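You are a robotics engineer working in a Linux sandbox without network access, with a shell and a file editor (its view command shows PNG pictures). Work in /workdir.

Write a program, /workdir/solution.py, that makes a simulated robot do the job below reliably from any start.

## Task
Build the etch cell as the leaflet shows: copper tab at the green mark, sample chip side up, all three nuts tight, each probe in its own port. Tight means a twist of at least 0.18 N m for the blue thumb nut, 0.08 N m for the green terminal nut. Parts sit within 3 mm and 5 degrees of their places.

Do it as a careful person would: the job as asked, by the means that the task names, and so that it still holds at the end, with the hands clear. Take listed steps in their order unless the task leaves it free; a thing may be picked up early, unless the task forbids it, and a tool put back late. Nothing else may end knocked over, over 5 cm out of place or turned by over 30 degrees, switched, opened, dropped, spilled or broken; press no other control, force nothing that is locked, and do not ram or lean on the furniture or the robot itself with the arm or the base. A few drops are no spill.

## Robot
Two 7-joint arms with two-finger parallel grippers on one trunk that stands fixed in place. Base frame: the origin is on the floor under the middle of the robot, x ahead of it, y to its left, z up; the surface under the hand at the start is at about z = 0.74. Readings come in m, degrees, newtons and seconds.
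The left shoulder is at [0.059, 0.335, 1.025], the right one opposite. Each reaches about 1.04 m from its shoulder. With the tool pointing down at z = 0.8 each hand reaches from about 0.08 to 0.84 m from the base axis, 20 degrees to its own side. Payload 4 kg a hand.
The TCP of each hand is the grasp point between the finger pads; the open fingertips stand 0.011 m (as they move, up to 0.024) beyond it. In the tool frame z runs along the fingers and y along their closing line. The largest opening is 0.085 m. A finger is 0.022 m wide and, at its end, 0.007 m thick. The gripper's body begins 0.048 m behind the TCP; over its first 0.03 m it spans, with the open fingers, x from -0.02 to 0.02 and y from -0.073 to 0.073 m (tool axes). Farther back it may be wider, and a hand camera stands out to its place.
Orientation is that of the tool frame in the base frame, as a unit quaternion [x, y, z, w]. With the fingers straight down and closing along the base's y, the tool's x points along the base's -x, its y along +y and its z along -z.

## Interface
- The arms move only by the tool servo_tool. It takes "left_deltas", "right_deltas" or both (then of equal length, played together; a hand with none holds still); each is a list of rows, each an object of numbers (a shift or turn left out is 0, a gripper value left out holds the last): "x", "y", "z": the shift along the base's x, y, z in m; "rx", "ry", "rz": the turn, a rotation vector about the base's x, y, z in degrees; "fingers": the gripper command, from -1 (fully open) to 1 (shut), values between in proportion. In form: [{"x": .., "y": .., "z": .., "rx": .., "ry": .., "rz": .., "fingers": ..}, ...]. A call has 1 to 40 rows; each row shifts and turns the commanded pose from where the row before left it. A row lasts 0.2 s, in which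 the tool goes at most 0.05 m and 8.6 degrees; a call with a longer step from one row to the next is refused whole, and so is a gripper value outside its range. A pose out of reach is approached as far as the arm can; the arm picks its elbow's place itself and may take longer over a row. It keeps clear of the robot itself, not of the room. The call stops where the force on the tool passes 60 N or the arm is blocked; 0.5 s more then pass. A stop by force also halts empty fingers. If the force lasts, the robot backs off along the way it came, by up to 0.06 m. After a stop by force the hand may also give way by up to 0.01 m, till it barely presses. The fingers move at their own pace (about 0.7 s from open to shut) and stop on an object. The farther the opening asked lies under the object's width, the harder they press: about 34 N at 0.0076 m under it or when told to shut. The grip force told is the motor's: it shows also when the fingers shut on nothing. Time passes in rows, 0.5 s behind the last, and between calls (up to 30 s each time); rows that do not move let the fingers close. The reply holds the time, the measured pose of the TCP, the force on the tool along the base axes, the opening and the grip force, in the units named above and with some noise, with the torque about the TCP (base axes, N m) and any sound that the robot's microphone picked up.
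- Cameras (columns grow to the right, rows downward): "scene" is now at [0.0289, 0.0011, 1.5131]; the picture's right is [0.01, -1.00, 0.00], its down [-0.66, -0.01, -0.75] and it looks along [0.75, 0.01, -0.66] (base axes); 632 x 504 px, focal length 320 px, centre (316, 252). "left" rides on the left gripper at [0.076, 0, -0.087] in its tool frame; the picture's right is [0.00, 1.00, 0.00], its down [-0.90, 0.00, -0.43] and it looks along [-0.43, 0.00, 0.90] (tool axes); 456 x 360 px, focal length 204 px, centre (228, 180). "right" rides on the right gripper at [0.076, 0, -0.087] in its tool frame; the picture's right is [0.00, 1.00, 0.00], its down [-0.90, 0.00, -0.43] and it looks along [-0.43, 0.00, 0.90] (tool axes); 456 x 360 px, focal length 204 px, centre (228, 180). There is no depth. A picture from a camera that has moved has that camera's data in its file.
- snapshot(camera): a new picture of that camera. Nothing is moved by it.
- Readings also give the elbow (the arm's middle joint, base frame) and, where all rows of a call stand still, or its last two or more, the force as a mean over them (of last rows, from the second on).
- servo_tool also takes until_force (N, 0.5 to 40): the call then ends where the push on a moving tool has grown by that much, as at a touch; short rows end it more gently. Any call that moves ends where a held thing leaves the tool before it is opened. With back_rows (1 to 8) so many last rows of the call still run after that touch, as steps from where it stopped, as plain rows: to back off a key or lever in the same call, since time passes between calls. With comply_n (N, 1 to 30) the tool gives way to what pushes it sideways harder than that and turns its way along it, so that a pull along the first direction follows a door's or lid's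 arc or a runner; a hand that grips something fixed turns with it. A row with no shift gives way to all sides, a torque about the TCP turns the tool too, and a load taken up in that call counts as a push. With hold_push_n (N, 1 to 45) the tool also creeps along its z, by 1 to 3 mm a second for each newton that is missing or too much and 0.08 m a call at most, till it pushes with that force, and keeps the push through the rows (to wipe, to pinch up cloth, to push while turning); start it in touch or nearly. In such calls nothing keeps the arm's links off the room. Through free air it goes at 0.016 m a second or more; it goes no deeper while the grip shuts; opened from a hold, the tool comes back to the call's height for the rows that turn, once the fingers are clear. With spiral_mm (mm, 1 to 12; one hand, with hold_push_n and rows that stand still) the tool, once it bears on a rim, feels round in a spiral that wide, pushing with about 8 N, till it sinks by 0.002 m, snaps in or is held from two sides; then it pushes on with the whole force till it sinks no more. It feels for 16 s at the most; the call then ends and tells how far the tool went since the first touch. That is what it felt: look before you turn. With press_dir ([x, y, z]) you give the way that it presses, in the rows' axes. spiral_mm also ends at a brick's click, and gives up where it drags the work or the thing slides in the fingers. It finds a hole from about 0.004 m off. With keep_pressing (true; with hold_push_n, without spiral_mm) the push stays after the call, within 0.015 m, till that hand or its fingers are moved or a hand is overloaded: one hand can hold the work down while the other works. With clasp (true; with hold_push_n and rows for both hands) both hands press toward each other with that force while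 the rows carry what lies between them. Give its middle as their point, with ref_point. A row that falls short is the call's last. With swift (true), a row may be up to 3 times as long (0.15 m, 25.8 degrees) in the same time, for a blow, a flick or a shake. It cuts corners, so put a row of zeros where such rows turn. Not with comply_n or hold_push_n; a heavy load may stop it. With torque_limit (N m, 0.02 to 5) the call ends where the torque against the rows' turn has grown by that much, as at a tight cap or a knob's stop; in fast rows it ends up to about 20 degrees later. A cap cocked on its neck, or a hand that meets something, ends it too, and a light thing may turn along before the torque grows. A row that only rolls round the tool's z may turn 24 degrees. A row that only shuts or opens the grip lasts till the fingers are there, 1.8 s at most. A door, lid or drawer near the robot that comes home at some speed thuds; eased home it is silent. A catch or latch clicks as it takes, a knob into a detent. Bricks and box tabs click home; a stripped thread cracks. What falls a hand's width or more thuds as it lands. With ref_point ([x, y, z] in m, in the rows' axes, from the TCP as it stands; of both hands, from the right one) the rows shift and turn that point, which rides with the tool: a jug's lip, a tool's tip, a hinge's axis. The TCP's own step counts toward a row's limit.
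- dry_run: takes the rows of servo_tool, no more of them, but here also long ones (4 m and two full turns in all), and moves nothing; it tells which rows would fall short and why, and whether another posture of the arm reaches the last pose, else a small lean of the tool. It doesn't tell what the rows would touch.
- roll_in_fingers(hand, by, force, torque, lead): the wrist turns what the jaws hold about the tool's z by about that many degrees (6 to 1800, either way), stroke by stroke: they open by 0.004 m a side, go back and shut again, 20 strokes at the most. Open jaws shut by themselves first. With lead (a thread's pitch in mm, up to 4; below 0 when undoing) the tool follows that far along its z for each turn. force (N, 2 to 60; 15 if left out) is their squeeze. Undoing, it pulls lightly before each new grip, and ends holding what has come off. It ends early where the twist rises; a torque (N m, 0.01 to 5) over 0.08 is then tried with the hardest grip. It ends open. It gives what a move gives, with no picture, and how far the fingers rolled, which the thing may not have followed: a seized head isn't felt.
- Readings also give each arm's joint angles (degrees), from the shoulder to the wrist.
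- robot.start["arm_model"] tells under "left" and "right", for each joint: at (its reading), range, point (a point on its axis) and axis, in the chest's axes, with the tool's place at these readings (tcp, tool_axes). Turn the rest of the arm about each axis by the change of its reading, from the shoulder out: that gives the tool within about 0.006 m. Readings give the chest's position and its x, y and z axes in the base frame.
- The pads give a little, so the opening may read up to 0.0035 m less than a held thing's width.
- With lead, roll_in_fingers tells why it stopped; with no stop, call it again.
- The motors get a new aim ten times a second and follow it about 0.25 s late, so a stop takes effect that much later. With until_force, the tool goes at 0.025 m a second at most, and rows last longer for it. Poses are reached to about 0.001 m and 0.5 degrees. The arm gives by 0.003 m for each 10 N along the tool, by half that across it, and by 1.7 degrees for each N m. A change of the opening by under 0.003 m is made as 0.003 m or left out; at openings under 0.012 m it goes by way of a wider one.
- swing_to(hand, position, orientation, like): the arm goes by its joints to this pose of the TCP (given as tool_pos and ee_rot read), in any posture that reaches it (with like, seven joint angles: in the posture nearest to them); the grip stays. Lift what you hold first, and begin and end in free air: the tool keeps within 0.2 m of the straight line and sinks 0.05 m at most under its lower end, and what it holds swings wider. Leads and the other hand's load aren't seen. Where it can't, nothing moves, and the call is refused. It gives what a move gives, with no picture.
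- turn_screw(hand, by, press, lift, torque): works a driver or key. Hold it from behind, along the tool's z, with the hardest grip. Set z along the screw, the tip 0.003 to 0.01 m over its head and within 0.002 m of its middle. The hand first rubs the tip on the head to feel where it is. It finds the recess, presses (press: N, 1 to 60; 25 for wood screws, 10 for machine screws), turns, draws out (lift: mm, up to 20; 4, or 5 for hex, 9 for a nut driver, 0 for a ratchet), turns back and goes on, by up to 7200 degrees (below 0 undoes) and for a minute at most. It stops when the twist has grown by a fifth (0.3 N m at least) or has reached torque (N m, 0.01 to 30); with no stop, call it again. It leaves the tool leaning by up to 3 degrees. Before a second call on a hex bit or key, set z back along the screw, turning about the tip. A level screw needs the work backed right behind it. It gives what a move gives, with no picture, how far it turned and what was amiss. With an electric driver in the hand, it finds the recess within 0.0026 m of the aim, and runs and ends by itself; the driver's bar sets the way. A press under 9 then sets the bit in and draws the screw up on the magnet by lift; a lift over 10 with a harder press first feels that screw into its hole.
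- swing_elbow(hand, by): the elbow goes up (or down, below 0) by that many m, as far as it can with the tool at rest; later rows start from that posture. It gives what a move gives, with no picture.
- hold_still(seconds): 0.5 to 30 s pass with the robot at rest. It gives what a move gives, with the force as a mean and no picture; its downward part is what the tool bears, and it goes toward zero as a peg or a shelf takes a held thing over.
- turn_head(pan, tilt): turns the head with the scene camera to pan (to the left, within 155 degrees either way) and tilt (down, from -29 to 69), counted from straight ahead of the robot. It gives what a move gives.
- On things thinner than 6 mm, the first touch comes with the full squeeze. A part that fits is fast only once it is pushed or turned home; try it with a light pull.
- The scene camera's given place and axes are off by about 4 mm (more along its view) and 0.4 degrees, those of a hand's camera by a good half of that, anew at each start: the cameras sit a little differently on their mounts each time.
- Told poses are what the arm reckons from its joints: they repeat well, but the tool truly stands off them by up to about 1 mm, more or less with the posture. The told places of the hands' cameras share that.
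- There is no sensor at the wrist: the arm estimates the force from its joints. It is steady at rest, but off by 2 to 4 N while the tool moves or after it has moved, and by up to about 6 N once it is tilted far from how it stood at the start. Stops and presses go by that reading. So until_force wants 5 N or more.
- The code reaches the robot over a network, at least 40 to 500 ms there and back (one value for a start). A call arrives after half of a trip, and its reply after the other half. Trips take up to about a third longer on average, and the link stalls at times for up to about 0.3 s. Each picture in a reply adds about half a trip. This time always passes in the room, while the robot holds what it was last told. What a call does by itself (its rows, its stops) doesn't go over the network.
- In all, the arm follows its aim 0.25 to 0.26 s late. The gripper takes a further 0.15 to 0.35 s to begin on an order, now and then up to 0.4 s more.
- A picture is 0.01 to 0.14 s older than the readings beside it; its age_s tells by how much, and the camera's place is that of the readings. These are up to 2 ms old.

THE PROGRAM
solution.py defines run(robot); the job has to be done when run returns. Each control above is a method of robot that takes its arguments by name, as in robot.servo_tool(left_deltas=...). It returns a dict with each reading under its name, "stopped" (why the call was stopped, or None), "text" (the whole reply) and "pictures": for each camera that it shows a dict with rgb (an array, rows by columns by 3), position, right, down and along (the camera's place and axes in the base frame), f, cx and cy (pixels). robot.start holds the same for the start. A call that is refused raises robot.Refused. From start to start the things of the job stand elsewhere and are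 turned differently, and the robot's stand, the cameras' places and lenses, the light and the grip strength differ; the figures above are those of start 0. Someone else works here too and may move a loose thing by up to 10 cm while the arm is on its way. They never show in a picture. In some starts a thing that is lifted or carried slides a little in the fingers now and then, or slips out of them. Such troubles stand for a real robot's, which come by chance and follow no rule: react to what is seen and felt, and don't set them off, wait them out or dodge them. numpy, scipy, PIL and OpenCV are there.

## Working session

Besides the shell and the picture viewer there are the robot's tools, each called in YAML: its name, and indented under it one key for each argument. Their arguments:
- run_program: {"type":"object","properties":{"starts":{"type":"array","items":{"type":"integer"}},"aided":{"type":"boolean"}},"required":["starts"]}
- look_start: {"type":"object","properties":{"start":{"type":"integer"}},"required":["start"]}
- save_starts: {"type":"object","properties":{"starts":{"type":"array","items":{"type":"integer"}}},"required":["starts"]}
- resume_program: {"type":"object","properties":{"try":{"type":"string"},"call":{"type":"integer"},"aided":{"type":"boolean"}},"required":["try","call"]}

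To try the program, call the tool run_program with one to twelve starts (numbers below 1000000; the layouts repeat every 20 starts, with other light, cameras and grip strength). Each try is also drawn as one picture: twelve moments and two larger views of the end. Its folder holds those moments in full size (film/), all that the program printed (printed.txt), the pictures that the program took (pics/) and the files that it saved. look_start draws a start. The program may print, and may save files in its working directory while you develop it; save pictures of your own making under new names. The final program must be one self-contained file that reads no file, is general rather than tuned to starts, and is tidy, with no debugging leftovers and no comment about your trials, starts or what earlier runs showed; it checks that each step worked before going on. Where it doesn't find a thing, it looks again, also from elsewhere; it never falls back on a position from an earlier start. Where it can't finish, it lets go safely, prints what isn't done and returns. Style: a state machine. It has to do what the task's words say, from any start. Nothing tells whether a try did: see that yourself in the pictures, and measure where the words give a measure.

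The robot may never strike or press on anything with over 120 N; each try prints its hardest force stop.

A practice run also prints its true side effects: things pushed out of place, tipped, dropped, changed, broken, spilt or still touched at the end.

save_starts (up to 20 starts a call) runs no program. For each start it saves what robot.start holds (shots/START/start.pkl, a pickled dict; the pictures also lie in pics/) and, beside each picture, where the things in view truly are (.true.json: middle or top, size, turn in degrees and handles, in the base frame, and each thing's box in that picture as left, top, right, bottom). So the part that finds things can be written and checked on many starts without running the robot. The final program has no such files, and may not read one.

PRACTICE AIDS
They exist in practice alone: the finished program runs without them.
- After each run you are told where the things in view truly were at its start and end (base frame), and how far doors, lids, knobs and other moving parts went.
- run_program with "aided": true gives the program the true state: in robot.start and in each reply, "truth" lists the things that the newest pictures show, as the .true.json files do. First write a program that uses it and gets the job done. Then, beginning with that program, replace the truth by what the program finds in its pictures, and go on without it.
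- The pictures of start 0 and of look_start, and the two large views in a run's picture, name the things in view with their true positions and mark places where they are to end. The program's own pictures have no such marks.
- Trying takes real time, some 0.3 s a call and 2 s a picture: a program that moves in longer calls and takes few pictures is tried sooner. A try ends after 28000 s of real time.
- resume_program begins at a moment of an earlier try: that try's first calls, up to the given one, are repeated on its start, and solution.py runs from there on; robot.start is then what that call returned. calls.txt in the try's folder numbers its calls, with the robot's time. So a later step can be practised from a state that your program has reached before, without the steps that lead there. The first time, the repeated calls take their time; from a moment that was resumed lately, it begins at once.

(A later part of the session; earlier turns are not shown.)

```bash
cd /workdir; cat src/f_job.py
```

```text
# ---------------------------------------------------------------------------------------------
# The job
# ---------------------------------------------------------------------------------------------

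class State(Enum):
    SURVEY = auto()
    NEXT_STEP = auto()
    LOCATE = auto()
    SEARCH = auto()
    CHOOSE = auto()
    PICK = auto()
    SET_DOWN = auto()
    ALIGN = auto()
    INSERT = auto()
    TIGHTEN = auto()
    CHECK = auto()
    INSPECT = auto()
    RECOVER = auto()
    FINISH = auto()
    DONE = auto()


SURVEY_PLACES = ((540, 40), (640, 190), (540, 330), (640, 450))     # for the left hand; mirrored for the right
SURVEY_ROLLS = (90, 170, 240, 40)       # each new sweep looks from another side
MOST_TROUBLES = 10                      # in one step


class Job:
    def __init__(self, robot):
        self.link = Link(robot)
        self.hands = [Hand(self.link, name) for name in ("left", "right")]
        self.hand = self.hands[0]
        self.world = World()
        self.state = State.SURVEY
        self.done = {}          # the part that each finished step has put in place
        self.step = STEPS[0]
        self.thing = None       # the part of the current step
        self.views = []         # the current hand's newest pictures of it
        self.plan = None
        self.to_seat = False    # whether the plan takes the part to its seat, not just to a better place
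        self.held = None        # the part's pose in the tool's frame
        self.outdated = True    # whether the whole table has to be looked at anew
        self.troubles, self.detours = Counter(), Counter()      # for each step
        self.misses = self.sweeps = 0

    def run(self):
        while self.state is not State.DONE:
            self.state = self.advance()

    def advance(self):
        try:
            return getattr(self, self.state.name.lower())()
        except Trouble as trouble:
            self.troubles[self.step] += 1
            print(f"{self.step.kind.name}: {trouble}")
            return State.RECOVER if self.troubles[self.step] < MOST_TROUBLES else State.FINISH

    # Helpers for moving and looking

    def use(self, hand):
        """Makes this the working hand, with the other one out of its way."""
        if hand is not self.hand:
            self.rise()
            self.views = []
        self.hand = hand
        for other in self.hands:
            if other is not hand:
                other.park()

    def clear_height(self):
        """The height of the TCP at which the hand, with what it holds, passes over everything."""
        if self.held is None:
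            return self.world.top() + 45
        return self.world.top(but=self.thing) + 15 + max(30, carry(self.held, self.thing.kind.hull())[:, 2].max())

    def rise(self):
        if self.hand.pose[2, 3] < self.clear_height() - 3:
            self.hand.move(at_height(self.hand.pose, self.clear_height()))

    def look_from(self, pose):
        self.hand.travel(pose, self.clear_height(), step=45.0 if self.held is None else 28.0)
        return self.hand.look()

    def look_at(self, point, distance):
        """Two pictures of the point, from the sides where least stands in the way. Each new try varies them."""
        distance, others = max(distance, self.clear_height() - point[2]), self.world.screens(but=self.thing)
        change = 20 * ((self.troubles[self.step] + self.detours[self.step] + 1) % 3 - 1)
        poses = [self.hand.facing(point, distance, roll + change) for roll in (165, 85, 235, 45)]
        poses.sort(key=lambda pose: hidden_share((pose @ CAMERA_IN_TOOL)[:3, 3], point, others) // 0.2)
        self.rise()
        self.hand.set_fingers(WIDEST)
        self.views = [self.look_from(pose) for pose in poses[:2]]

    def sweep(self, hand):
        """Pictures of the hand's half of the table."""
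        self.use(hand)
        hand.set_fingers(WIDEST)
        roll = SURVEY_ROLLS[self.sweeps % len(SURVEY_ROLLS)]
        return [self.look_from(hand.upright(np.array((x, hand.side * y, 950.0)), roll)) for x, y in SURVEY_PLACES]

    def calibrate_hand(self):
        hand, base = self.hand, self.world.base.pose
        fit = calibrate([self.look_from(hand.upright(base[:3, 3] + 160 * UP, roll)) for roll in (30, 100, 170, 240)], base)
        if fit.quality < 0.7:
            hand.mount[:] = 0
            raise Trouble(f"the {hand.name} camera could not be calibrated")
        hand.height_error, hand.calibrated = fit.pose[2, 3] - TABLE_Z, True
        self.world.move_base(at_height(fit.pose, TABLE_Z))

    def sight_cell(self, view):
        if not self.world.sight_cell(view, self.carried(view)):
            self.outdated = True
            raise Trouble("the base is not where it was")

    # Helpers for the held part

    def carried(self, view):
        """What the hand held in this view."""
        return [] if self.held is None else [Thing(self.thing.kind, view.tool @ self.held)]

    def sight_before_pick(self, view):
        """Makes sure that the part is still there, if this view can tell."""
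        thing, kind, others = self.thing, self.thing.kind, self.world.screens(but=self.thing)
        if isinstance(kind, Slab):
            fit = fit_edges(kind, thing.pose, [view], (3, 3, 0, 0, 0, 2))
        elif hidden_share(view.eye, middle_of(kind, thing.pose), others) > 0.2:
            return
        elif tilt_of(thing.pose) < 50:
            fit = fit_round(kind, thing.pose, [view], (3, 3, 0, 0, 0, 0), others)
        else:
            fit = fit_patch(kind, thing.pose, [view], (2, 2, 2, 0, 0, 0))
        if not believed(kind, fit, expected=True) or apart(fit.pose, thing.pose) > 4:
            raise Trouble("it is no longer where it was seen")
        thing.pose = self.plan.start = at_height(between(fit.pose, thing.pose, 0.5), thing.pose[2, 3])

    def check_hold(self):
        if not self.hand.holds(self.thing.kind.width):
            raise Trouble("it is no longer in the fingers")

    def sight_held(self, view, doubt=0.6):
        """The held part's pose by a picture. doubt tells how far along the pads it may sit from where it is taken to."""
        self.check_hold()
        kind, before = self.thing.kind, view.tool @ self.held
        pads = view.tool @ frame((fingertip(kind.width) - grip_band(kind)[1]) * UP)
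        slab = isinstance(kind, Slab)
        fit = fit_edges(kind, before, [view], (4, 0.4, 3, 0.5, 4, 0.4) if slab else (doubt, 0.2, 0, 0, 0, 0), axes=pads)
        if not believed(kind, fit) or not slab and norm((fit.pose - before)[:3, 3]) > doubt + 0.8:
            # One picture hardly tells a round part's depth, so that is only left free once it seems to have slid.
            sigma = (4, 0.4, 4, 0.5, 6, 0.4) if slab else (doubt, 0.2, 4, 0, 4, 0)
            slid = [fit_edges(kind, shifted(before, z * pads[:3, 2]), [view], sigma, axes=pads) for z in (0, 4, -4, 8)]
            fit = best_of([*slid, fit])
        if not believed(kind, fit, expected=True):
            raise Trouble("it does not sit in the fingers as it should")
        return fit.pose

    def measure_held(self, view, doubt=0.6):
        self.held = inv(view.tool) @ self.sight_held(view, doubt)

    def caught(self):
        """Whether the held part has caught on something, and been pushed up in the fingers."""
        view, hull = self.hand.look(), self.thing.kind.hull()
        return (carry(self.sight_held(view), hull) - carry(view.tool @ self.held, hull))[:, 2].max() > 2.2

    def release(self):
        if self.held is not None:
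            self.thing.pose, self.held = self.hand.pose @ self.held, None
        self.hand.set_fingers(self.thing.kind.width + 2 * FINGER_GAP)
        self.hand.feel(raised(self.hand.pose, 12), 4)

    def over_seat(self, height):
        """The tool's pose that has the held part at this height over its seat."""
        goal = self.world.seat(self.step, like=self.plan.goal)
        if self.step.thread:
            tool = goal @ self.plan.grip
            return shifted(tool, goal[:3, 3] + height * UP - (tool @ self.held)[:3, 3])
        return raised(goal, height) @ inv(self.held)

    def height_over_seat(self):
        return (self.hand.pose @ self.held - self.world.seat(self.step))[2, 3]

    def missed(self, again=True):
        """Backs off the guide, to try again or to put the part back and take it anew."""
        self.misses += 1
        self.hand.feel(at_height(self.hand.pose, self.over_seat(self.step.entry + 10)[2, 3]), 3, force=25)
        if self.misses > 3 or not again:
            raise Trouble("it does not go in")
        return State.ALIGN

    def seated(self, step, thing, views):
        """Whether the pictures show the part in this step's seat; if so, the step is done."""
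        if not self.world.sight_seated(step, thing, views):
            return False
        self.done[step] = thing
        return True

    # Helpers for planning

    def seat_target(self):
        step = self.step
        seat = raised(self.world.seat(step, like=self.thing.pose), step.drop)
        return Target(spun(seat) if isinstance(step.kind, Round) else [seat], step.entry - step.drop, step.lowest_tips,
                      along_axis=step.thread is not None)

    def spot_targets(self):
        """Ways to set the part down in front of the base, the most useful first."""
        kind = self.thing.kind
        spot = free_spot(self.world.base.pose, self.world.things(but=self.thing), 110 if isinstance(kind, Slab) else 60)
        upright = level((*spot, TABLE_Z), yaw_of(self.world.base.pose))
        if isinstance(kind, Slab):
            return [Target([upright @ level((0, 0, 0), turn + side * off) for turn in kind.turns for side in (-1, 1)])
                    for off in (0, 45, 90)]
        lying = centred_at(kind, np.array((*spot, TABLE_Z + kind.width / 2)), 90)
        return [Target(spun(upright))] * (kind not in PROBES) + [Target([
            turned(lying, way * UP, middle_of(kind, lying)) @ level((0, 0, 0), over)
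            for way in (60, 90, 120, 240, 270, 300) for over in (0, 180)])]

    def plan_move(self):
        """The best way to the part's seat or, failing that, to a better place to take it from."""
        thing, world = self.thing, self.world
        direct = [self.seat_target()] if tilt_of(thing.pose) < 8 or thing.kind in (*PROBES, COPPER) else []
        for target in direct + self.spot_targets():
            for hand in sorted(self.hands, key=lambda hand: hand is not self.hand):
                for plan in islice(plan_moves(thing, target, [hand], world.things(but=thing)), 12):
                    take, leave = plan.start @ plan.grip, plan.goal @ plan.grip
                    if hand.can_follow([take, raised(take, LIFT), raised(leave, target.entry + 15), leave]):
                        return plan, target in direct
        raise Trouble("no way was found to take it")

    def count_detour(self):
        self.detours[self.step] += 1
        if self.detours[self.step] > 8:
            raise Trouble("it does not get any nearer to its seat")

    # States

    def survey(self):
        """Finds the things of the job, and calibrates both cameras on the base."""
        world, views = self.world, []
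        if self.thing is None:
            for hand in self.hands:
                hand.park()
        for hand in self.hands:
            views += self.sweep(hand)
            found = world.find_base(views)
            if found and not hand.calibrated:
                self.calibrate_hand()
        self.sweeps += 1
        if not found:
            raise Trouble("the base was not seen")
        for hand in self.hands:
            if not hand.calibrated:
                self.use(hand)
                self.calibrate_hand()
        world.find_all(views)
        self.outdated = False
        return State.NEXT_STEP

    def next_step(self):
        step = next((step for step in STEPS if step not in self.done), None)
        if step is None:
            return State.INSPECT
        self.step, seat = step, self.world.seat(step)
        loose = [thing for thing in self.world.parts if thing.kind is step.kind and not thing.seated]
        self.thing = min(loose, key=lambda thing: np.inf if thing.pose is None else apart(thing.pose, seat))
        return State.LOCATE

    def locate(self):
        """Looks at the part from two sides, close by."""
        thing, world = self.thing, self.world
        if thing.pose is None:
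            return State.SEARCH
        point, seat = middle_of(thing.kind, thing.pose), world.seat(self.step)
        self.use(min(self.hands, key=lambda hand: (max(norm((point - hand.shoulder)[:2]), 690), norm(seat[:3, 3] - hand.shoulder))))
        self.look_at(point, 125 if isinstance(thing.kind, Slab) else 100)
        if apart(thing.pose, seat) < 8:
            self.sight_cell(self.views[-1])
            if not self.step.thread and self.seated(self.step, thing, self.views):
                return State.NEXT_STEP
        fit = world.fit(thing, thing.pose, self.views)
        if not believed(thing.kind, fit):
            return State.SEARCH
        thing.pose = fit.pose
        if self.step.thread and apart(thing.pose, world.seat(self.step)) < 3 and tilt_of(thing.pose) < 8:
            return State.TIGHTEN
        return State.CHOOSE

    def search(self):
        """Looks for the part in the newest pictures, then all over the table."""
        print(f"{self.step.kind.name}: looking for it")
        self.count_detour()
        if self.views and self.world.find(self.thing, self.views):
            return State.LOCATE
        views = []
        self.sweeps += 1
        for hand in sorted(self.hands, key=lambda hand: hand is not self.hand):
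            views += self.sweep(hand)
            if self.world.find(self.thing, views):
                return State.LOCATE
        raise Trouble("it is nowhere to be seen")

    def choose(self):
        self.plan, self.to_seat = self.plan_move()
        self.thing.pose = self.plan.start
        self.use(self.plan.hand)
        return State.PICK

    def pick(self):
        hand, thing, kind, grip = self.hand, self.thing, self.thing.kind, self.plan.grip
        hand.set_fingers(kind.width + 2 * FINGER_GAP)
        self.sight_before_pick(self.look_from(raised(thing.pose @ grip, 32)))
        goal = thing.pose @ grip
        if not (hand.feel(raised(goal, 5), 4) and hand.feel(goal, 1.5)) and hand.pose[2, 3] > goal[2, 3] + 1.5:
            raise Trouble("the fingers met something on the way down")
        hand.set_fingers(0)
        if not hand.holds(kind.width):
            raise Trouble("the fingers did not get hold of it")
        # The fingers centre the part and turn it square to their pads.
        off = inv(goal) @ hand.pose
        self.held = inv(grip @ frame((off[0, 3], 0, off[2, 3]), (0, turn_between(np.eye(4), off)[1], 0)))
        hand.move(raised(hand.pose, LIFT), step=14)
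        self.measure_held(hand.look(), doubt=1.5)
        self.misses = 0
        return State.ALIGN if self.to_seat else State.SET_DOWN

    def set_down(self):
        self.measure_held(self.look_from(raised(self.plan.goal, 25) @ inv(self.held)))
        if not self.lower(self.plan.goal):
            raise Trouble("something is in the way where it was to be set down")
        self.release()
        self.count_detour()
        return State.LOCATE

    def lower(self, place):
        """Lowers the held part to a place; returns whether it all but got there."""
        goal = place @ inv(self.held)
        if self.hand.feel(raised(goal, 5), 3):
            self.hand.feel(goal, 1)
        return self.hand.pose[2, 3] < goal[2, 3] + 6

    def align(self):
        """Brings the part just over its guide, measuring both in the same pictures."""
        hand, step = self.hand, self.step
        goal = self.over_seat(step.entry + 8)
        view = self.look_from(at_height(goal, max(goal[2, 3], self.clear_height())))
        self.measure_held(view)
        self.sight_cell(view)
        self.world.sight_host(step, view, self.carried(view))
        for height in (6, 4.5, 3, 2):
            if not hand.feel(self.over_seat(step.entry + height), 4):
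                return self.missed()
            view = hand.look()
            self.check_hold()
            self.world.sight_cell(view, self.carried(view))
            self.world.sight_host(step, view, self.carried(view))
            points = carry(self.held, step.kind.hull())
            errors = carry(view.tool, points) - carry(self.over_seat(step.entry + height), points)
            if norm(errors[:, :2], axis=1).max() < step.play:
                break
        return State.INSERT

    def insert(self):
        """Feeds the part onto its guide, looks whether it has caught on it, and lowers it to its seat."""
        hand, step = self.hand, self.step
        end = step.thread.length if step.thread else step.drop
        first = max(step.entry - 7, end)
        hand.feel(self.over_seat(first), 1.2)
        if step.kind in PROBES and self.height_over_seat() > first + 2:
            hand.spiral()
            if self.height_over_seat() > 2:
                return self.missed()
            self.release()
            return State.CHECK
        if self.caught():
            return self.missed(again=isinstance(step.kind, Slab))
        if self.height_over_seat() > first + 2:
            return self.missed()
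        if first < end + 4 or hand.feel(self.over_seat(end + 3), 3, force=9):
            hand.feel(self.over_seat(end - 2 * bool(step.thread)), 1)
        if self.height_over_seat() > end + 2:
            return self.missed()
        if step.thread:
            return State.TIGHTEN
        self.release()
        return State.CHECK

    def tighten(self):
        """Screws the nut down till the twist is reached, and again till it turns no further."""
        hand, thing, thread = self.hand, self.thing, self.step.thread
        if self.held is None:
            self.reach_round_nut()
        thing.pose, self.held = hand.pose @ self.held, None
        lowest = raised(hand.pose, (self.world.seat(self.step) - thing.pose)[2, 3])
        back, forth = (self.roll_room(lowest, way) for way in (1, -1))
        cramped = back + forth < 360
        start = turned(hand.pose, cramped * back * UP, lowest[:3, 3])
        turned_by, free, tight = 0.0, cramped, False
        while turned_by < 360 * (thread.length / thread.pitch + 2.5):
            here = at_height(start, max(start[2, 3] - thread.pitch * turned_by / 360, lowest[2, 3]))
            # Beside the cell's body the hand has room for short strokes only.
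            if free and hand.stroke(here, back + forth, thing.kind.width, thread):
                turned_by += back + forth
                continue
            hand.set_fingers(thing.kind.width + 2 * FINGER_GAP)
            hand.move(here)
            was_tight, (rolled, tight) = tight, hand.screw(back + forth if cramped else 720, thread)
            turned_by += max(rolled, 20)
            if was_tight and tight and rolled < 60:     # the pads may ride over a corner of the knob before they bite
                self.release()
                return State.CHECK
            free = cramped and not tight
        raise Trouble("it does not get tight")

    def roll_room(self, tool, way):
        """How far the hand, with the nut in its seat, can roll one way (1 is counterclockwise); 180 if all round."""
        things, width = self.world.things(but=self.thing), self.thing.kind.width
        return next((angle - 1 for angle in range(1, 181)
                     if hand_room(things, turned(tool, way * angle * UP, tool[:3, 3]), width) < 1.5), 180)

    def reach_round_nut(self):
        """Brings the open fingers round a nut that is already on its stud."""
        thing = self.thing
        thing.pose = at_height(self.world.seat(self.step), thing.pose[2, 3])
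        plans = plan_moves(thing, self.seat_target(), self.hands, self.world.things(but=thing))
        self.plan = next(plans, None)
        if self.plan is None:
            raise Trouble("no way was found to take it")
        self.use(self.plan.hand)
        self.hand.set_fingers(thing.kind.width + 2 * FINGER_GAP)
        goal = at_height(self.plan.goal, thing.pose[2, 3]) @ self.plan.grip
        self.sight_cell(self.look_from(at_height(goal, self.clear_height())))
        if not self.hand.feel(at_height(self.world.seat(self.step, like=self.plan.goal), thing.pose[2, 3]) @ self.plan.grip, 3):
            raise Trouble("the fingers met something on the way down")
        self.held = inv(self.plan.grip)

    def check(self):
        """Looks whether the part is in its seat."""
        self.look_at(middle_of(self.step.kind, self.world.seat(self.step)), 100)
        self.world.sight_cell(self.views[-1])
        if not self.seated(self.step, self.thing, self.views):
            raise Trouble("it is not seen in its seat")
        return State.NEXT_STEP

    def inspect(self):
        """Looks over the finished cell; a lid or a probe that is no longer in its seat is put there again."""
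        self.look_at(self.world.seat(STEPS[-1])[:3, 3] + 50 * UP, 100)
        self.sight_cell(self.views[-1])
        for step, thing in list(self.done.items()):
            if step.kind in (LID, *PROBES) and not self.seated(step, thing, self.views):
                thing.seated = False
                del self.done[step]
                raise Trouble(f"the {step.kind.name} is no longer in its seat")
        return State.FINISH

    def empty_hand(self):
        """Puts back what the hand holds where it was taken from, and gets the hand clear."""
        hand = self.hand
        if self.held is not None and hand.holds(self.thing.kind.width):
            hand.travel(raised(self.plan.start @ inv(self.held), LIFT), self.clear_height(), step=28.0)
            self.lower(self.plan.start)
        elif self.held is not None:
            self.thing.pose, self.held = at_height(hand.pose @ self.held, TABLE_Z + TRAY_FLOOR), None
        if self.thing is not None and hand.pose[2, 3] < self.clear_height() - 3 or self.held is not None:
            self.release()
        self.rise()

    def recover(self):
        """Starts the step afresh; after repeated trouble, with a new look at the whole table."""
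        self.empty_hand()
        return State.SURVEY if self.outdated or self.troubles[self.step] % 3 == 0 else State.NEXT_STEP

    def finish(self):
        """Leaves the hands empty and clear, and tells what isn't done."""
        for action in (self.empty_hand, *(hand.park for hand in self.hands)):
            try:
                action()
            except Trouble as trouble:
                print(f"While getting clear: {trouble}")
        missing = [step.kind.name for step in STEPS if step not in self.done]
        print(f"Not done: {', '.join(missing)}." if missing else "The etch cell is built.")
        return State.DONE


def run(robot):
    Job(robot).run()
```

```bash
cd /workdir; cat src/a_model.py
```

```text
"""Builds the etch cell that the leaflet shows, with two arms and their hand cameras.

Lengths are in millimetres and angles in degrees; poses are 4 x 4 matrices in the base frame.
A part's own frame lies in the middle of its underside, with x along its length and z up.
"""
from collections import Counter
from dataclasses import dataclass, replace
from enum import Enum, auto
from functools import lru_cache
from itertools import islice, product

import cv2
import numpy as np
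from numpy.linalg import inv, norm
from scipy.spatial.transform import Rotation


# ---------------------------------------------------------------------------------------------
# Poses
# ---------------------------------------------------------------------------------------------

UP = np.array([0.0, 0.0, 1.0])


def frame(shift=(0, 0, 0), turn=(0, 0, 0)):
    """The pose with this origin and rotation vector."""
    pose = np.eye(4)
    pose[:3, :3] = cv2.Rodrigues(np.radians(np.asarray(turn, float)))[0]
    pose[:3, 3] = shift
    return pose


def level(position, yaw=0.0):
    return frame(position, (0, 0, yaw))


def shifted(pose, by):
    return frame(by) @ pose


def raised(pose, by):
    return shifted(pose, by * UP)


def at_height(pose, z):
    return raised(pose, z - pose[2, 3])


def turned(pose, turn, about):
    """The pose turned by a rotation vector of the base frame about a point."""
    return frame(about, turn) @ shifted(pose, -np.asarray(about, float))


def carry(pose, points):
    return np.asarray(points, float) @ pose[:3, :3].T + pose[:3, 3]


def turn_between(start, end):
    return Rotation.from_matrix(end[:3, :3] @ start[:3, :3].T).as_rotvec(degrees=True)


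def between(start, end, share):
    """The pose that lies this share of the way from start to end."""
    return shifted(turned(start, share * turn_between(start, end), start[:3, 3]), share * (end - start)[:3, 3])


def turn_onto(start, end):
    """The smallest rotation vector that takes one direction into another."""
    axis = np.cross(start, end)
    if norm(axis) < 1e-9:
        return np.array([0.0 if np.dot(start, end) > 0 else 180.0, 0.0, 0.0])
    return axis / norm(axis) * np.degrees(np.arctan2(norm(axis), np.dot(start, end)))


def bearing(vector):
    return np.degrees(np.arctan2(vector[1], vector[0]))


def heading(angle):
    return np.array([np.cos(np.radians(angle)), np.sin(np.radians(angle)), 0.0])


def yaw_of(pose):
    return bearing(pose[:3, 0])


def tilt_of(pose):
    return np.degrees(np.arccos(np.clip(pose[2, 2], -1, 1)))


def apart(first, second):
    """The distance of two poses in the table's plane."""
    return norm(first[:2, 3] - second[:2, 3])


def circle(radius, z, count=24):
    angles = np.linspace(0, 2 * np.pi, count, endpoint=False)
    return np.c_[radius * np.cos(angles), radius * np.sin(angles), np.full(count, z)]


# ---------------------------------------------------------------------------------------------
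# The kit
# ---------------------------------------------------------------------------------------------

@dataclass(frozen=True)
class Colour:
    """A range of hue (degrees), saturation and value, with soft borders."""
    hue: tuple = (0, 360)
    saturation: tuple = (-1, 2)
    value: tuple = (-1, 2)

    def match(self, hsv):
        def within(x, limits, soft):
            return np.clip(0.5 + np.minimum(x - limits[0], limits[1] - x) / soft, 0, 1)

        match = within(hsv[..., 1], self.saturation, 0.06) * within(hsv[..., 2], self.value, 0.08)
        half = (self.hue[1] - self.hue[0]) / 2
        if half < 180:
            off = (hsv[..., 0] - self.hue[0] - half + 180) % 360 - 180
            grey = within(hsv[..., 1], (-1, 0.1), 0.06) * (self.saturation[0] < 0)     # greys suit any hue
            match = match * np.maximum(within(off, (-half, half), 6), grey)
        return match

    def paled(self, share):
        """The range widened to take in the colour under glare."""
        return replace(self, saturation=(share * self.saturation[0], self.saturation[1]))


@dataclass(frozen=True)
class Box:
    length: float
    width: float
    bottom: float
    top: float
    x: float = 0.0
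    y: float = 0.0

    def corners(self):
        return np.array([(self.x + i * self.length / 2, self.y + j * self.width / 2, z)
                         for z in (self.bottom, self.top) for i, j in ((-1, -1), (1, -1), (1, 1), (-1, 1))])

    def outline(self, footed=True):
        return Outline([tuple(c[:2]) for c in self.corners()[[0, 1, 2, 3, 0]]], self.top, self.top - self.bottom, footed)


@dataclass(frozen=True, eq=False)
class Outline:
    """The edge of a top face, with the face to its left and a wall of some depth under it."""
    path: list
    z: float
    depth: float
    footed: bool = True     # whether the wall's foot stands out against the background


@dataclass(frozen=True, eq=False)
class Slab:
    """A part made of boxes, known by the edges of its top faces. The fingers take it by boxes[0]."""
    name: str
    colour: Colour
    boxes: tuple
    outlines: tuple
    holes: tuple = ()           # x, radius, z and depth of each
    turns: tuple = (0, 180)     # the yaws at which it looks the same

    @property
    def width(self):
        return self.boxes[0].width

    @property
    def height(self):
        return max(box.top for box in self.boxes)

    @lru_cache(maxsize=None)
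    def hull(self):
        return np.vstack([box.corners() for box in self.boxes])


@dataclass(frozen=True, eq=False)
class Round:
    """A turned part: a stack of drums. The fingers take it where it is widest."""
    name: str
    colour: Colour
    drums: tuple                # the diameter, bottom and top of each, from below
    bore: float = 0.0           # the diameter of what shows in the middle of its faces

    @property
    def width(self):
        return max(drum[0] for drum in self.drums)

    @property
    def height(self):
        return self.drums[-1][2]

    @property
    def low(self):
        return min(bottom for diameter, bottom, _ in self.drums if diameter == self.width)

    @property
    def high(self):
        return max(top for diameter, _, top in self.drums if diameter == self.width)

    @property
    def middle(self):
        return (self.low + self.high) / 2

    @property
    def boxes(self):
        return tuple(Box(diameter, diameter, bottom, top) for diameter, bottom, top in self.drums)

    @lru_cache(maxsize=None)
    def hull(self):
        return np.vstack([circle(diameter / 2, z) for diameter, *ends in self.drums for z in ends])

    def drums_toward(self, z):
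        """The drums in the order in which they cover each other for an eye at this height."""
        return sorted(self.drums, key=lambda drum: -max(drum[1] - z, z - drum[2]))


def middle_of(kind, pose):
    return carry(pose, (kind.middle if isinstance(kind, Round) else kind.height / 2) * UP)


def underside(kind, pose):
    return carry(pose, kind.hull())[:, 2].min()


TABLE_Z = 740.0
STUD_X, STUD_TOP = 86.0, 78.0               # in the base's frame
TERMINAL_Y, TERMINAL_TOP = -58.0, 19.0      # in the copper plate's frame
TRAY_FLOOR, RAIL_TOP = 8.0, 16.0


def plate(name, colour, width, thickness, window):
    box = Box(196, width, 0, thickness)
    holes = tuple((x, r, thickness, thickness) for x, r in ((-STUD_X, 4.7), (STUD_X, 4.7), (0, window)))
    return Slab(name, colour, (box,), (box.outline(),), holes)


def tray(name, fittings):
    rims = [Box(4, 300, 0, 11, x=s * 118) for s in (-1, 1)] + [Box(240, 4, 0, 11, y=s * 148) for s in (-1, 1)]
    return Slab(name, Colour((155, 192), (0.15, 0.7), (0.2, 2)), (Box(240, 300, 0, TRAY_FLOOR), *rims, *fittings),
                (Box(240, 300, 0, 11).outline(),))


def probe(name, colour):
    return Round(name, colour, ((5, 0, 44), (14, 44, 68), (3.5, 68, 75)))


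BASE = Slab("base", Colour((185, 240), (-1, 0.45), (0.15, 0.68)),
            (Box(230, 150, 0, 20), Box(8, 8, 20, STUD_TOP, x=-STUD_X), Box(8, 8, 20, STUD_TOP, x=STUD_X)),
            (Box(230, 150, 0, 20).outline(),))
COPPER = Slab("copper plate", Colour((5, 40), (0.36, 2), (0.2, 2)),
              (Box(196, 36, 0, 5), Box(24, 48, 0, 5, y=-42), Box(6, 6, 5, TERMINAL_TOP, y=TERMINAL_Y)),
              (Outline([(-98, -18), (-12, -18), (-12, -66), (12, -66), (12, -18), (98, -18), (98, 18), (-98, 18),
                        (-98, -18)], 5, 5),),
              ((-STUD_X, 4.7, 5, 5), (STUD_X, 4.7, 5, 5)), turns=(0,))
BEIGE = plate("beige sample plate", Colour((30, 62), (0.16, 0.5), (0.4, 2)), 48, 10, 15.7)
SEAL = plate("black seal plate", Colour(saturation=(-1, 0.33), value=(-1, 0.40)), 44, 5, 10)
BODY = Slab("white cell body", Colour(saturation=(-1, 0.15), value=(0.55, 2)),
            (Box(100, 52, 12, 55), Box(196, 52, 0, 12)),
            (Box(100, 52, 12, 55).outline(footed=False),
             Outline([(-44.5, -20), (-44.5, 20), (44.5, 20), (44.5, -20), (-44.5, -20)], 55, 43, footed=False),
             Outline([(50, -26), (98, -26), (98, 26), (50, 26)], 12, 12),
             Outline([(-50, 26), (-98, 26), (-98, -26), (-50, -26)], 12, 12)),
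            ((-STUD_X, 4.6, 12, 12), (STUD_X, 4.6, 12, 12)))
PORTS_X = (-34.5, -11.5, 11.5, 34.5)
LID = Slab("grey lid", Colour((170, 290), (-1, 0.24), (0.4, 0.95)),
           (Box(100, 52, 6, 16), Box(87, 39, 0, 6)), (Box(100, 52, 6, 16).outline(),),
           tuple((x, 3.4, 16, 16) for x in PORTS_X))
RACK = Box(170, 26, TRAY_FLOOR, 54, y=122)
RACK_X = (-66, -22, 22, 66)
PLATE_TRAY = tray("plate tray", [Box(8, 230, TRAY_FLOOR, RAIL_TOP, x=s * 54, y=25) for s in (-1, 1)])
CELL_TRAY = tray("cell tray", [RACK])
# The leaflet leans back behind the trays; this is the space that the hands leave to it, in the cell tray's frame.
LEAFLET = Slab("leaflet", Colour(), tuple(Box(440, 200, 0, z + 15, x=-288, y=286 + 0.56 * z) for z in range(0, 270, 15)), ())

GREEN = Colour((100, 153), (0.3, 2), (0.12, 2))
BLUE = Colour((207, 236), (0.36, 2), (0.2, 2))
CHIP = Round("purple chip sample", Colour((240, 300), (0.16, 2), (0.12, 2)), ((28, 0, 1), (29.8, 1, 9)), 11)
FILLED_WINDOW = Round("chip in its window", CHIP.colour, ((31.4, 0, 10),))
RING = Round("orange ring", Colour((5, 35), (0.36, 2), (0.25, 2)), ((22, 0, 5),), 9.5)
THUMB_NUT = Round("blue thumb nut", BLUE, ((17, 0, 5), (26.5, 5, 16)), 8)
TERMINAL_NUT = Round("green terminal nut", GREEN, ((14, 0, 5), (21.5, 5, 16)), 6)
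NUTS = (THUMB_NUT, TERMINAL_NUT)
RED_PROBE = probe("red probe", Colour((340, 372), (0.4, 2), (0.2, 2)))
BLUE_PROBE = probe("blue probe", BLUE)
BLACK_PROBE = probe("black probe", Colour(saturation=(-1, 0.35), value=(-1, 0.42)))
YELLOW_PROBE = probe("yellow probe", Colour((40, 66), (0.48, 2), (0.3, 2)))
PROBES = (RED_PROBE, BLUE_PROBE, BLACK_PROBE, YELLOW_PROBE)     # from left to right, seen from the green mark


@dataclass(eq=False)
class Thing:
    kind: object
    pose: np.ndarray = None     # None while its place isn't known
    seated: bool = False


@dataclass(frozen=True)
class Thread:
    pitch: float
    length: float               # how far the nut has to be screwed down
    twist: float                # N m to tighten it to, with a margin over what counts as tight


@dataclass(frozen=True, eq=False)
class Step:
    """One line of the leaflet: a kind of part and its seat in the frame of the part that guides it."""
    kind: object
    host: Slab
    seat: tuple
    entry: float                # how high over its seat the part first meets its guide
    play: float                 # how well it has to be lined up with it
    thread: Thread = None
    drop: float = 0.0           # how high over its seat the fingers have to let go
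    lowest_tips: float = 1.1    # how far they have to stay over its underside


def on_studs(kind, x, z, play=1.1, thread=None):
    return Step(kind, BASE, (x, 0, z), STUD_TOP - z, play, thread)


STEPS = (
    on_studs(COPPER, 0, 21),
    on_studs(BEIGE, 0, 26),
    Step(CHIP, BEIGE, (0, 0, 0), 10, 0.5, drop=7, lowest_tips=3.8),
    on_studs(SEAL, 0, 36),
    on_studs(BODY, 0, 41),
    *(on_studs(RING, x, 53) for x in (-STUD_X, STUD_X)),
    *(on_studs(THUMB_NUT, x, 58, 0.7, Thread(1.25, 7.5, 0.3)) for x in (-STUD_X, STUD_X)),
    Step(TERMINAL_NUT, COPPER, (0, TERMINAL_Y, 5), TERMINAL_TOP - 5, 0.7, Thread(1.0, 6, 0.16)),
    Step(LID, BODY, (0, 0, 49), 6, 0.6, lowest_tips=7.5),
    *(Step(kind, LID, (x, 0, -28), 44, 0.5) for kind, x in zip(PROBES[::-1], PORTS_X[::-1])),
)


# ---------------------------------------------------------------------------------------------
# The hand
# ---------------------------------------------------------------------------------------------

WIDEST = 85.0
PAD_HALF = 11.0
DOWN = frame(turn=(0, 180, 0))
CAMERA_IN_TOOL = frame((76, 0, -87), (0, -25.5, 0)) @ level((0, 0, 0), 90)


def tool_pose(position, yaw, tilt=0.0):
    """Fingers down, turned about the vertical, then tilted about the closing line (camera side up)."""
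    return level(position, yaw) @ DOWN @ frame(turn=(0, tilt, 0))


def fingertip(opening):
    """How far the fingertips stand beyond the TCP; their links swing on an arc."""
    return np.sqrt(57.5 ** 2 - (opening / 2 - 5.5) ** 2) - 33.6


def finger_solids(opening):
    """Convex pieces of the fingers and their links, as (half width, profile in y and z)."""
    y, z = opening / 2, fingertip(opening)
    return [(PAD_HALF, [(y, z), (y + 7, z), (y + 8, z - 38), (y, z - 38)]),
            (8.0, [(y + 7, z - 4), (y + 12, z - 14), (y + 15, z - 40), (y + 7, z - 40)]),
            (19.5, [(y + 1, z - 42), (y + 9, z - 38), (y + 16, z - 46), (24, -85), (5, -78)]),
            (14.0, [(y + 12, z - 42), (y + 32, z - 48), (72, -85), (30, -100), (y + 12, z - 55)])]


def gripper_hulls(opening):
    """The corner points of each convex piece of the gripper that its camera can see."""
    hulls = [np.array([(x, side * y, z) for x in (-half, half) for y, z in profile])
             for half, profile in finger_solids(opening) for side in (-1, 1)]
    return hulls + [np.array(list(product((-20, 18), (-30, 30), (-52, -80))), float)]


@lru_cache(maxsize=None)
def hand_points(opening):
    """Points on the outside of the fingers, the palm, the camera and the wrist, and a margin for each."""
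    pieces = []
    for spacing, (half, profile) in zip((3.5, 8, 6, 8), finger_solids(opening)):
        xs = np.linspace(-half, half, int(2 * half / spacing) + 2)
        edge = np.vstack([np.linspace(start, end, int(norm(np.subtract(end, start)) / (1.6 * spacing)) + 2)[:-1]
                          for start, end in zip(profile, profile[1:] + profile[:1])])
        pieces.append([(x, side * y, z) for y, z in edge for x in xs for side in (-1, 1)])
    pieces += [list(product(np.linspace(-20, 20, 7), np.linspace(-30, 30, 9), (-48,))),
               list(product(np.linspace(45, 85, 5), np.linspace(-45, 45, 7), (-150,))),
               carry(CAMERA_IN_TOOL, list(product((-17, 0, 17), (-17, 0, 17), (-30, -15, 0)))),
               *(circle(radius, z, 20) for radius, z in ((36, -75), (40, -100), (47, -140), (47, -200), (50, -300)))]
    margins = [0, 0, 1, 1, 2] + [8] * (len(pieces) - 5)
    return np.vstack(pieces), np.repeat(margins, [len(piece) for piece in pieces]).astype(float)


@lru_cache(maxsize=None)
def tip_points(opening):
    """Points on the ends of the fingers, with no margin."""
    ys = np.outer((-1, 1), opening / 2 + np.array((2, 7))).ravel()
    points = np.array(list(product(np.linspace(-PAD_HALF, PAD_HALF, 7), ys, (fingertip(opening),))))
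    return points, np.zeros(len(points))
```

```bash
cd /workdir; sed -n 1,330p src/b_vision.py
```

```text
# ---------------------------------------------------------------------------------------------
# Pictures
# ---------------------------------------------------------------------------------------------

def to_hsv(rgb):
    return cv2.cvtColor(np.float32(rgb).reshape(-1, 1, 3) / 255, cv2.COLOR_RGB2HSV).reshape(rgb.shape)


def sample(image, pixels):
    """The image at an array of pixel positions with two leading axes; zero outside of it."""
    return cv2.remap(image, np.float32(pixels), None, cv2.INTER_LINEAR)


class View:
    """A hand camera's picture. It shares `mount`, the error of the camera's told place, with its hand."""

    def __init__(self, picture, tcp, mount, opening):
        self.rgb = cv2.GaussianBlur(np.float32(picture["rgb"]), (0, 0), 0.6)
        self.focal = picture["f"]
        self.centre = np.array([picture["cx"], picture["cy"]]) - 0.5
        axes = np.array([picture["right"], picture["down"], picture["along"]]).T
        self.tool = frame(tcp, Rotation.from_matrix(axes @ CAMERA_IN_TOOL[:3, :3].T).as_rotvec(degrees=True))
        self.told = self.tool @ CAMERA_IN_TOOL
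        self.mount = mount
        self.masks = {}
        self.free = np.zeros(self.rgb.shape[:2], np.float32)
        self.free[2:-2, 2:-2] = 1
        for hull in gripper_hulls(opening):
            corners = cv2.convexHull(np.int32(np.round(self.project(carry(self.tool, hull)))))
            cv2.fillConvexPoly(self.free, corners, 0)
        self.free = cv2.erode(self.free, np.ones((3, 3), np.uint8))

    def camera(self, mount=None):
        mount = self.mount if mount is None else mount
        return self.told @ frame(mount[:3], mount[3:])

    @property
    def eye(self):
        return self.camera()[:3, 3]

    def project(self, points, mount=None):
        local = carry(inv(self.camera(mount)), points)
        return local[..., :2] / np.maximum(local[..., 2:], 1.0) * self.focal + self.centre

    def on_plane(self, pixel, z):
        ray = self.camera()[:3, :3] @ np.append((pixel - self.centre) / self.focal, 1)
        return self.eye + ray * (z - self.eye[2]) / min(ray[2], -1e-6)

    def scale(self, point):
        """Pixels per millimetre at a point."""
        return self.focal / max(carry(inv(self.camera()), point)[2], 1.0)

    def shows(self, pixels):
        return sample(self.free, pixels[None])[0] > 0.99

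    def colours(self, points):
        """The HSV colours at those of the points that are in view."""
        pixels = self.project(points)
        seen = self.shows(pixels)
        return to_hsv(sample(self.rgb, pixels[None])[0])[seen]

    def mask(self, colour):
        if colour not in self.masks:
            self.masks[colour] = np.uint8((colour.match(to_hsv(self.rgb)) > 0.5) & (self.free > 0))
        return self.masks[colour]

    def trace(self, pixels, normals, span, colour=None, inset=0.0):
        """Finds an edge along each outward normal: its offset, and whether there is a clear one.

        An edge counts for more if it has the colour on its inner side, behind a wall that is inset pixels wide.
        """
        steps = np.arange(-span - 2.5, span + 1.01, 0.5)
        along = normals[:, ::-1] * (1, -1)
        lines = pixels[:, None] + steps[:, None] * normals[:, None]
        profile = sum(sample(self.rgb, lines + k * along[:, None]) for k in (-1, 0, 1)) / 3
        slope = norm(profile[:, 4:] - profile[:, 2:-2], axis=2)
        offsets = steps[3:-1]
        before, peak, after = slope[:, :-2], slope[:, 1:-1], slope[:, 2:]
        merit = np.sqrt(peak) * (peak >= before) * (peak > after) * np.exp(-0.5 * (offsets[1:-1] / span) ** 2)
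        if colour is not None:
            inside = sample(self.rgb, lines[:, :-6] - (inset * normals.T).T[:, None])
            merit *= 0.35 + 0.65 * colour.match(to_hsv(inside))
        rows, best = np.arange(len(pixels)), merit.argmax(axis=1)
        before, peak, after = before[rows, best], peak[rows, best], after[rows, best]
        offset = offsets[1:-1][best] + 0.25 * np.clip((after - before) / np.maximum(2 * peak - before - after, 1e-3), -1, 1)
        return offset, (merit[rows, best] > 0) & (peak > 5)


def solve(residuals, start, centre, sigma, rounds=3, trust=1.0):
    """Robust least squares on residuals in units of their noise, with a normal prior on the unknowns.

    trust, under 1, allows for residuals that are not independent of each other.
    """
    x = np.array(start, float)
    free = np.flatnonzero(sigma)
    for _ in range(rounds):
        r = residuals(x)
        jacobian = np.array([(residuals(x + 0.01 * np.eye(len(x))[i]) - r) / 0.01 for i in free]).T
        weighted = trust * jacobian.T / (1 + (r / 1.5) ** 2)
        prior = np.asarray(sigma, float)[free] ** -2
        x[free] -= np.linalg.solve(weighted @ jacobian + np.diag(prior), weighted @ r + prior * (x - centre)[free])
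    return x


@dataclass
class Fit:
    pose: np.ndarray
    quality: float


# ---------------------------------------------------------------------------------------------
# Fitting parts to the edges in the pictures
# ---------------------------------------------------------------------------------------------

@lru_cache(maxsize=None)
def edge_samples(kind):
    """Points on the slab's edges, their outward normals, the depth of the wall under each and whether its foot shows."""
    samples = []
    for outline in kind.outlines:
        for start, end in zip(np.array(outline.path[:-1], float), np.array(outline.path[1:], float)):
            length = norm(end - start)
            way = (end - start) / length
            samples += [((*(start + s * way), outline.z), (way[1], -way[0], 0), outline.depth, outline.footed)
                        for s in np.linspace(2.5, length - 2.5, int(length / (3 if length < 60 else 5)))]
    for x, radius, z, depth in kind.holes:
        samples += [(way * radius + (x, 0, z), -way, depth, False) for way in circle(1, 0, 12)]
    return tuple(map(np.array, zip(*samples)))


def hidden(eye, points, thing, margin):
    """Whether the thing's boxes, grown by a margin, stand between the eye and each point."""
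    to_local = inv(thing.pose)
    start = carry(to_local, points)
    way = carry(to_local, eye) - start
    way[np.abs(way) < 1e-6] = 1e-6
    result = np.zeros(len(points), bool)
    for box in thing.kind.boxes:
        corners = box.corners()
        times = (np.array([corners[0] - margin, corners[6] + margin])[:, None] - start) / way
        result |= np.maximum(times.min(axis=0).max(axis=1), 0) < np.minimum(times.max(axis=0).min(axis=1), 1)
    return result


def screened(eye, points, things, margin):
    """Whether any of the things hides each point."""
    return np.any([np.zeros(len(points), bool), *(hidden(eye, points, thing, margin) for thing in things)], axis=0)


def image_normals(view, points, outward, along):
    pixels = view.project(points)
    tangent = view.project(points + 0.5 * along) - pixels
    normals = tangent[:, ::-1] * (1, -1) / np.maximum(norm(tangent, axis=1, keepdims=True), 1e-9)
    sign = np.sign(np.sum(normals * (view.project(points + 0.5 * outward) - pixels), axis=1))
    return pixels, normals * sign[:, None]


@dataclass
class Edges:
    """Model points, and the picture's edges that were matched to them."""
    view: View
    points: np.ndarray
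    pixels: np.ndarray
    normals: np.ndarray
    noise: np.ndarray
    sought: int

    def misses(self, pose, mount=None):
        return np.sum((self.view.project(carry(pose, self.points), mount) - self.pixels) * self.normals, axis=1)


def slab_edges(kind, pose, view, span, others=()):
    """The slab's silhouette, and the top edges over walls that show wide enough to tell both apart."""
    tops, normals, depths, footed = edge_samples(kind)
    feet, outward = tops - depths[:, None] * UP, normals @ pose[:3, :3].T
    pixels, across = image_normals(view, carry(pose, tops), outward, np.cross(pose[:3, 2], outward))
    wall = np.sum((view.project(carry(pose, feet)) - pixels) * across, axis=1)
    at_foot = footed & (wall > 0)
    at_top = ~at_foot | (wall > 2 * span)
    local, outward = np.vstack([tops[at_top], feet[at_foot]]), np.vstack([outward[at_top], outward[at_foot]])
    noise = 0.12 * span + np.append(0.3 * np.clip(wall[at_top], 0, 2.5), 0.15 * np.clip(wall[at_foot], 0, 1.5))

    points = carry(pose, local)
    pixels, across = image_normals(view, points, outward, np.cross(pose[:3, 2], outward))
    seen = view.shows(pixels) & view.shows(pixels + 2 * across) & view.shows(pixels - 2 * across)
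    seen &= ~hidden(view.eye, points, Thing(kind, pose), -0.3) & ~screened(view.eye, points, others, 2.0)
    offset, clear = view.trace(pixels, across, span, kind.colour, np.append(0 * wall[at_top], wall[at_foot]))
    use = seen & clear
    return Edges(view, local[use], (pixels + offset[:, None] * across)[use], across[use], noise[use], int(seen.sum()))


def round_edges(kind, pose, view, span, others=()):
    """The silhouette of a round part: the outer arcs of its stout drums' rims, as far as nothing hides them."""
    rims = [np.vstack([circle(diameter / 2, z, 2 * int(diameter)) for z in ends]) for diameter, *ends in kind.drums]
    shapes = [np.float32(view.project(carry(pose, rim))) for rim in rims]
    parts = [(np.zeros((0, 3)), np.zeros((0, 2)), np.zeros((0, 2)), np.zeros(0, bool), np.zeros(0, bool))]
    for (diameter, _, _), rim, shape in zip(kind.drums, rims, shapes):
        corners = np.flatnonzero(~screened(view.eye, carry(pose, rim), others, -1.5))
        if len(corners) < 3 or diameter < 0.4 * kind.width:
            continue
        corners = corners[cv2.convexHull(shape[corners], returnPoints=False)[:, 0]]
        local, pixels = rim[corners], shape[corners]
        tangents = np.roll(pixels, -1, axis=0) - np.roll(pixels, 1, axis=0)
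        across = tangents[:, ::-1] * (1, -1) / np.maximum(norm(tangents, axis=1, keepdims=True), 1e-6)
        seen = view.shows(pixels) & view.shows(pixels + 2 * across)
        for other in shapes:
            if other is not shape:
                seen &= cover(pixels, other, 1.5, 0.1) < 0.5
        offset, clear = view.trace(pixels, across, span, kind.colour if diameter == kind.width else None)
        parts.append((local, pixels + offset[:, None] * across, across, seen, seen & clear))
    local, pixels, across, seen, use = map(np.concatenate, zip(*parts))
    return Edges(view, local[use], pixels[use], across[use], np.full(use.sum(), 0.3 + 0.12 * span), int(seen.sum()))


def face_points(kind):
    """Points on the slab's top faces, a little inside their edges."""
    points, normals, *_ = edge_samples(kind)
    return points - 3 * normals


def face_match(kind, pose, views, others=()):
    """The share of the slab's top that has its colour."""
    colours = []
    for view in views:
        points = carry(pose, face_points(kind))
        seen = ~hidden(view.eye, points, Thing(kind, pose), -0.3) & ~screened(view.eye, points, others, 1.0)
        if seen.any():
            colours.append(view.colours(points[seen]))
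    colours = np.vstack(colours) if colours else np.zeros((0, 3))
    if len(colours) < 10:
        return 0.0
    return float(surface_match(kind, colours).mean())


def surface_match(kind, hsv):
    match = kind.colour.match(hsv)
    if kind is COPPER:      # glare bleaches the bare metal
        match = np.maximum(match, 0.6 * Colour(value=(0.93, 2)).match(hsv))
    return match


NARROW, WIDE = (3, 2, 2), (7, 5, 3, 2, 2)       # how many pixels far edges are sought, round by round


def fit_edges(kind, guess, views, sigma, spans=WIDE, others=(), axes=None):
    """Fits the pose to the edges. sigma tells how well the guess is known, in the given axes or the part's own."""
    axes = guess if axes is None else axes
    slab = isinstance(kind, Slab)

    def pose_at(v):
        return axes @ frame(v[:3], v[3:]) @ inv(axes) @ guess

    x = np.zeros(6)
    for span in spans:
        found = [(slab_edges if slab else round_edges)(kind, pose_at(x), view, span, others) for view in views]
        if sum(len(edges.points) for edges in found) < (20 if slab else 8):
            return Fit(guess, 0.0)
        x = solve(lambda v: np.concatenate([e.misses(pose_at(v)) / e.noise for e in found]),
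                  x, np.zeros(6), sigma, trust=1.0 if slab else 0.3)
    pose = pose_at(x)
    close = sum(np.sum(np.abs(edges.misses(pose)) < 0.7 + edges.noise) for edges in found)
    share = close / sum(edges.sought for edges in found)
    colour = face_match(kind, pose, views, others) / 0.5 if slab else round_match(kind, pose, views) / 0.4
    return Fit(pose, share * min(1.0, colour))


WORKSPACE = ((270, -700), (870, 700))


def top_view(kind, views, z, xs, ys):
    """The views blended on a level plane: where they show it, the slab's colour there and the edges' tensor."""
    grid = np.dstack([*np.meshgrid(xs, ys), np.full((len(ys), len(xs)), z)])
    total, weights = 0.0, 0.0
    for view in views:
        pixels = view.project(grid)
        top = sample(view.rgb, pixels)
        weight = cv2.erode(np.float32(sample(view.free, pixels) > 0.99), np.ones((3, 3), np.uint8))
        weight *= np.float32((view.eye[2] - z) / norm(grid - view.eye, axis=2)) ** 10
        along_x, along_y = (cv2.Sobel(top, cv2.CV_32F, *order, scale=0.2) for order in ((1, 0), (0, 1)))
        tensor = [np.sum(a * b, axis=2) for a, b in ((along_x, along_x), (along_x, along_y), (along_y, along_y))]
        total = total + weight * np.float32([surface_match(kind, to_hsv(top)), *tensor])
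        weights = weights + weight
    return np.float32(weights > 0), *(total / np.maximum(weights, 1e-12))


def slab_candidates(kind, views, z, count=4):
    """Rough poses of a slab whose underside is near z, by matching its outline in a top view."""
    cell = 4.0
    outline = kind.outlines[0]
    xs, ys = (np.arange(low - 60, high + 60, cell) for low, high in zip(*WORKSPACE))
    valid, match, xx, xy, yy = top_view(kind, views, z + outline.z, xs, ys)
    local, normals, *_ = edge_samples(kind)
    on_outline = (local[:, 2] == outline.z) & (np.abs(normals).max(axis=1) == 1)
    local, normals = local[on_outline], normals[on_outline]
    inside = local - (3 if kind is BODY else 8) * normals
    half = int(np.abs(local[:, :2]).max() * 1.45 / cell) + 2

    def mean_over(image, points, yaw):
        kernel = np.zeros((2 * half + 1,) * 2, np.float32)
        cells = np.int32(np.round(carry(level((0, 0, 0), yaw), points)[:, :2] / cell)) + half
        np.add.at(kernel, (cells[:, 1], cells[:, 0]), 1 / len(points))
        seen, total = (cv2.filter2D(a, -1, kernel, borderType=cv2.BORDER_CONSTANT) for a in (valid, image * valid))
        return (total / np.maximum(seen, 0.6)).clip(0)

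    best, best_yaw = np.zeros(valid.shape), np.zeros(valid.shape)
    for yaw in np.arange(0, 360 // len(kind.turns), 4):
        score = mean_over(match, inside, yaw)
        for axis, power in ((0, 0.4), (1, 0.8)):
            c, s, _ = heading(yaw + 90 * axis)
            across = (c * c * xx + 2 * c * s * xy + s * s * yy).clip(0)
            edge = np.float32(np.clip((np.sqrt(across) - np.sqrt((xx + yy - across).clip(0))) / 18, 0, 1))
            score = score * mean_over(edge, local[np.abs(normals[:, axis]) == 1], yaw) ** power
        best_yaw[score > best] = yaw
        best = np.maximum(best, score)
    poses = []
    while len(poses) < count and best.max() > 0.15:
        row, column = np.unravel_index(best.argmax(), best.shape)
        poses.append(level((xs[column], ys[row], z), best_yaw[row, column]))
        cv2.circle(best, (int(column), int(row)), int(kind.width / 2 / cell), 0, -1)
    return poses


def in_workspace(point):
    return bool(np.all(point[:2] > WORKSPACE[0]) and np.all(point[:2] < WORKSPACE[1]))


# ---------------------------------------------------------------------------------------------
# Finding round parts by drawing them into the picture
# ---------------------------------------------------------------------------------------------
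```

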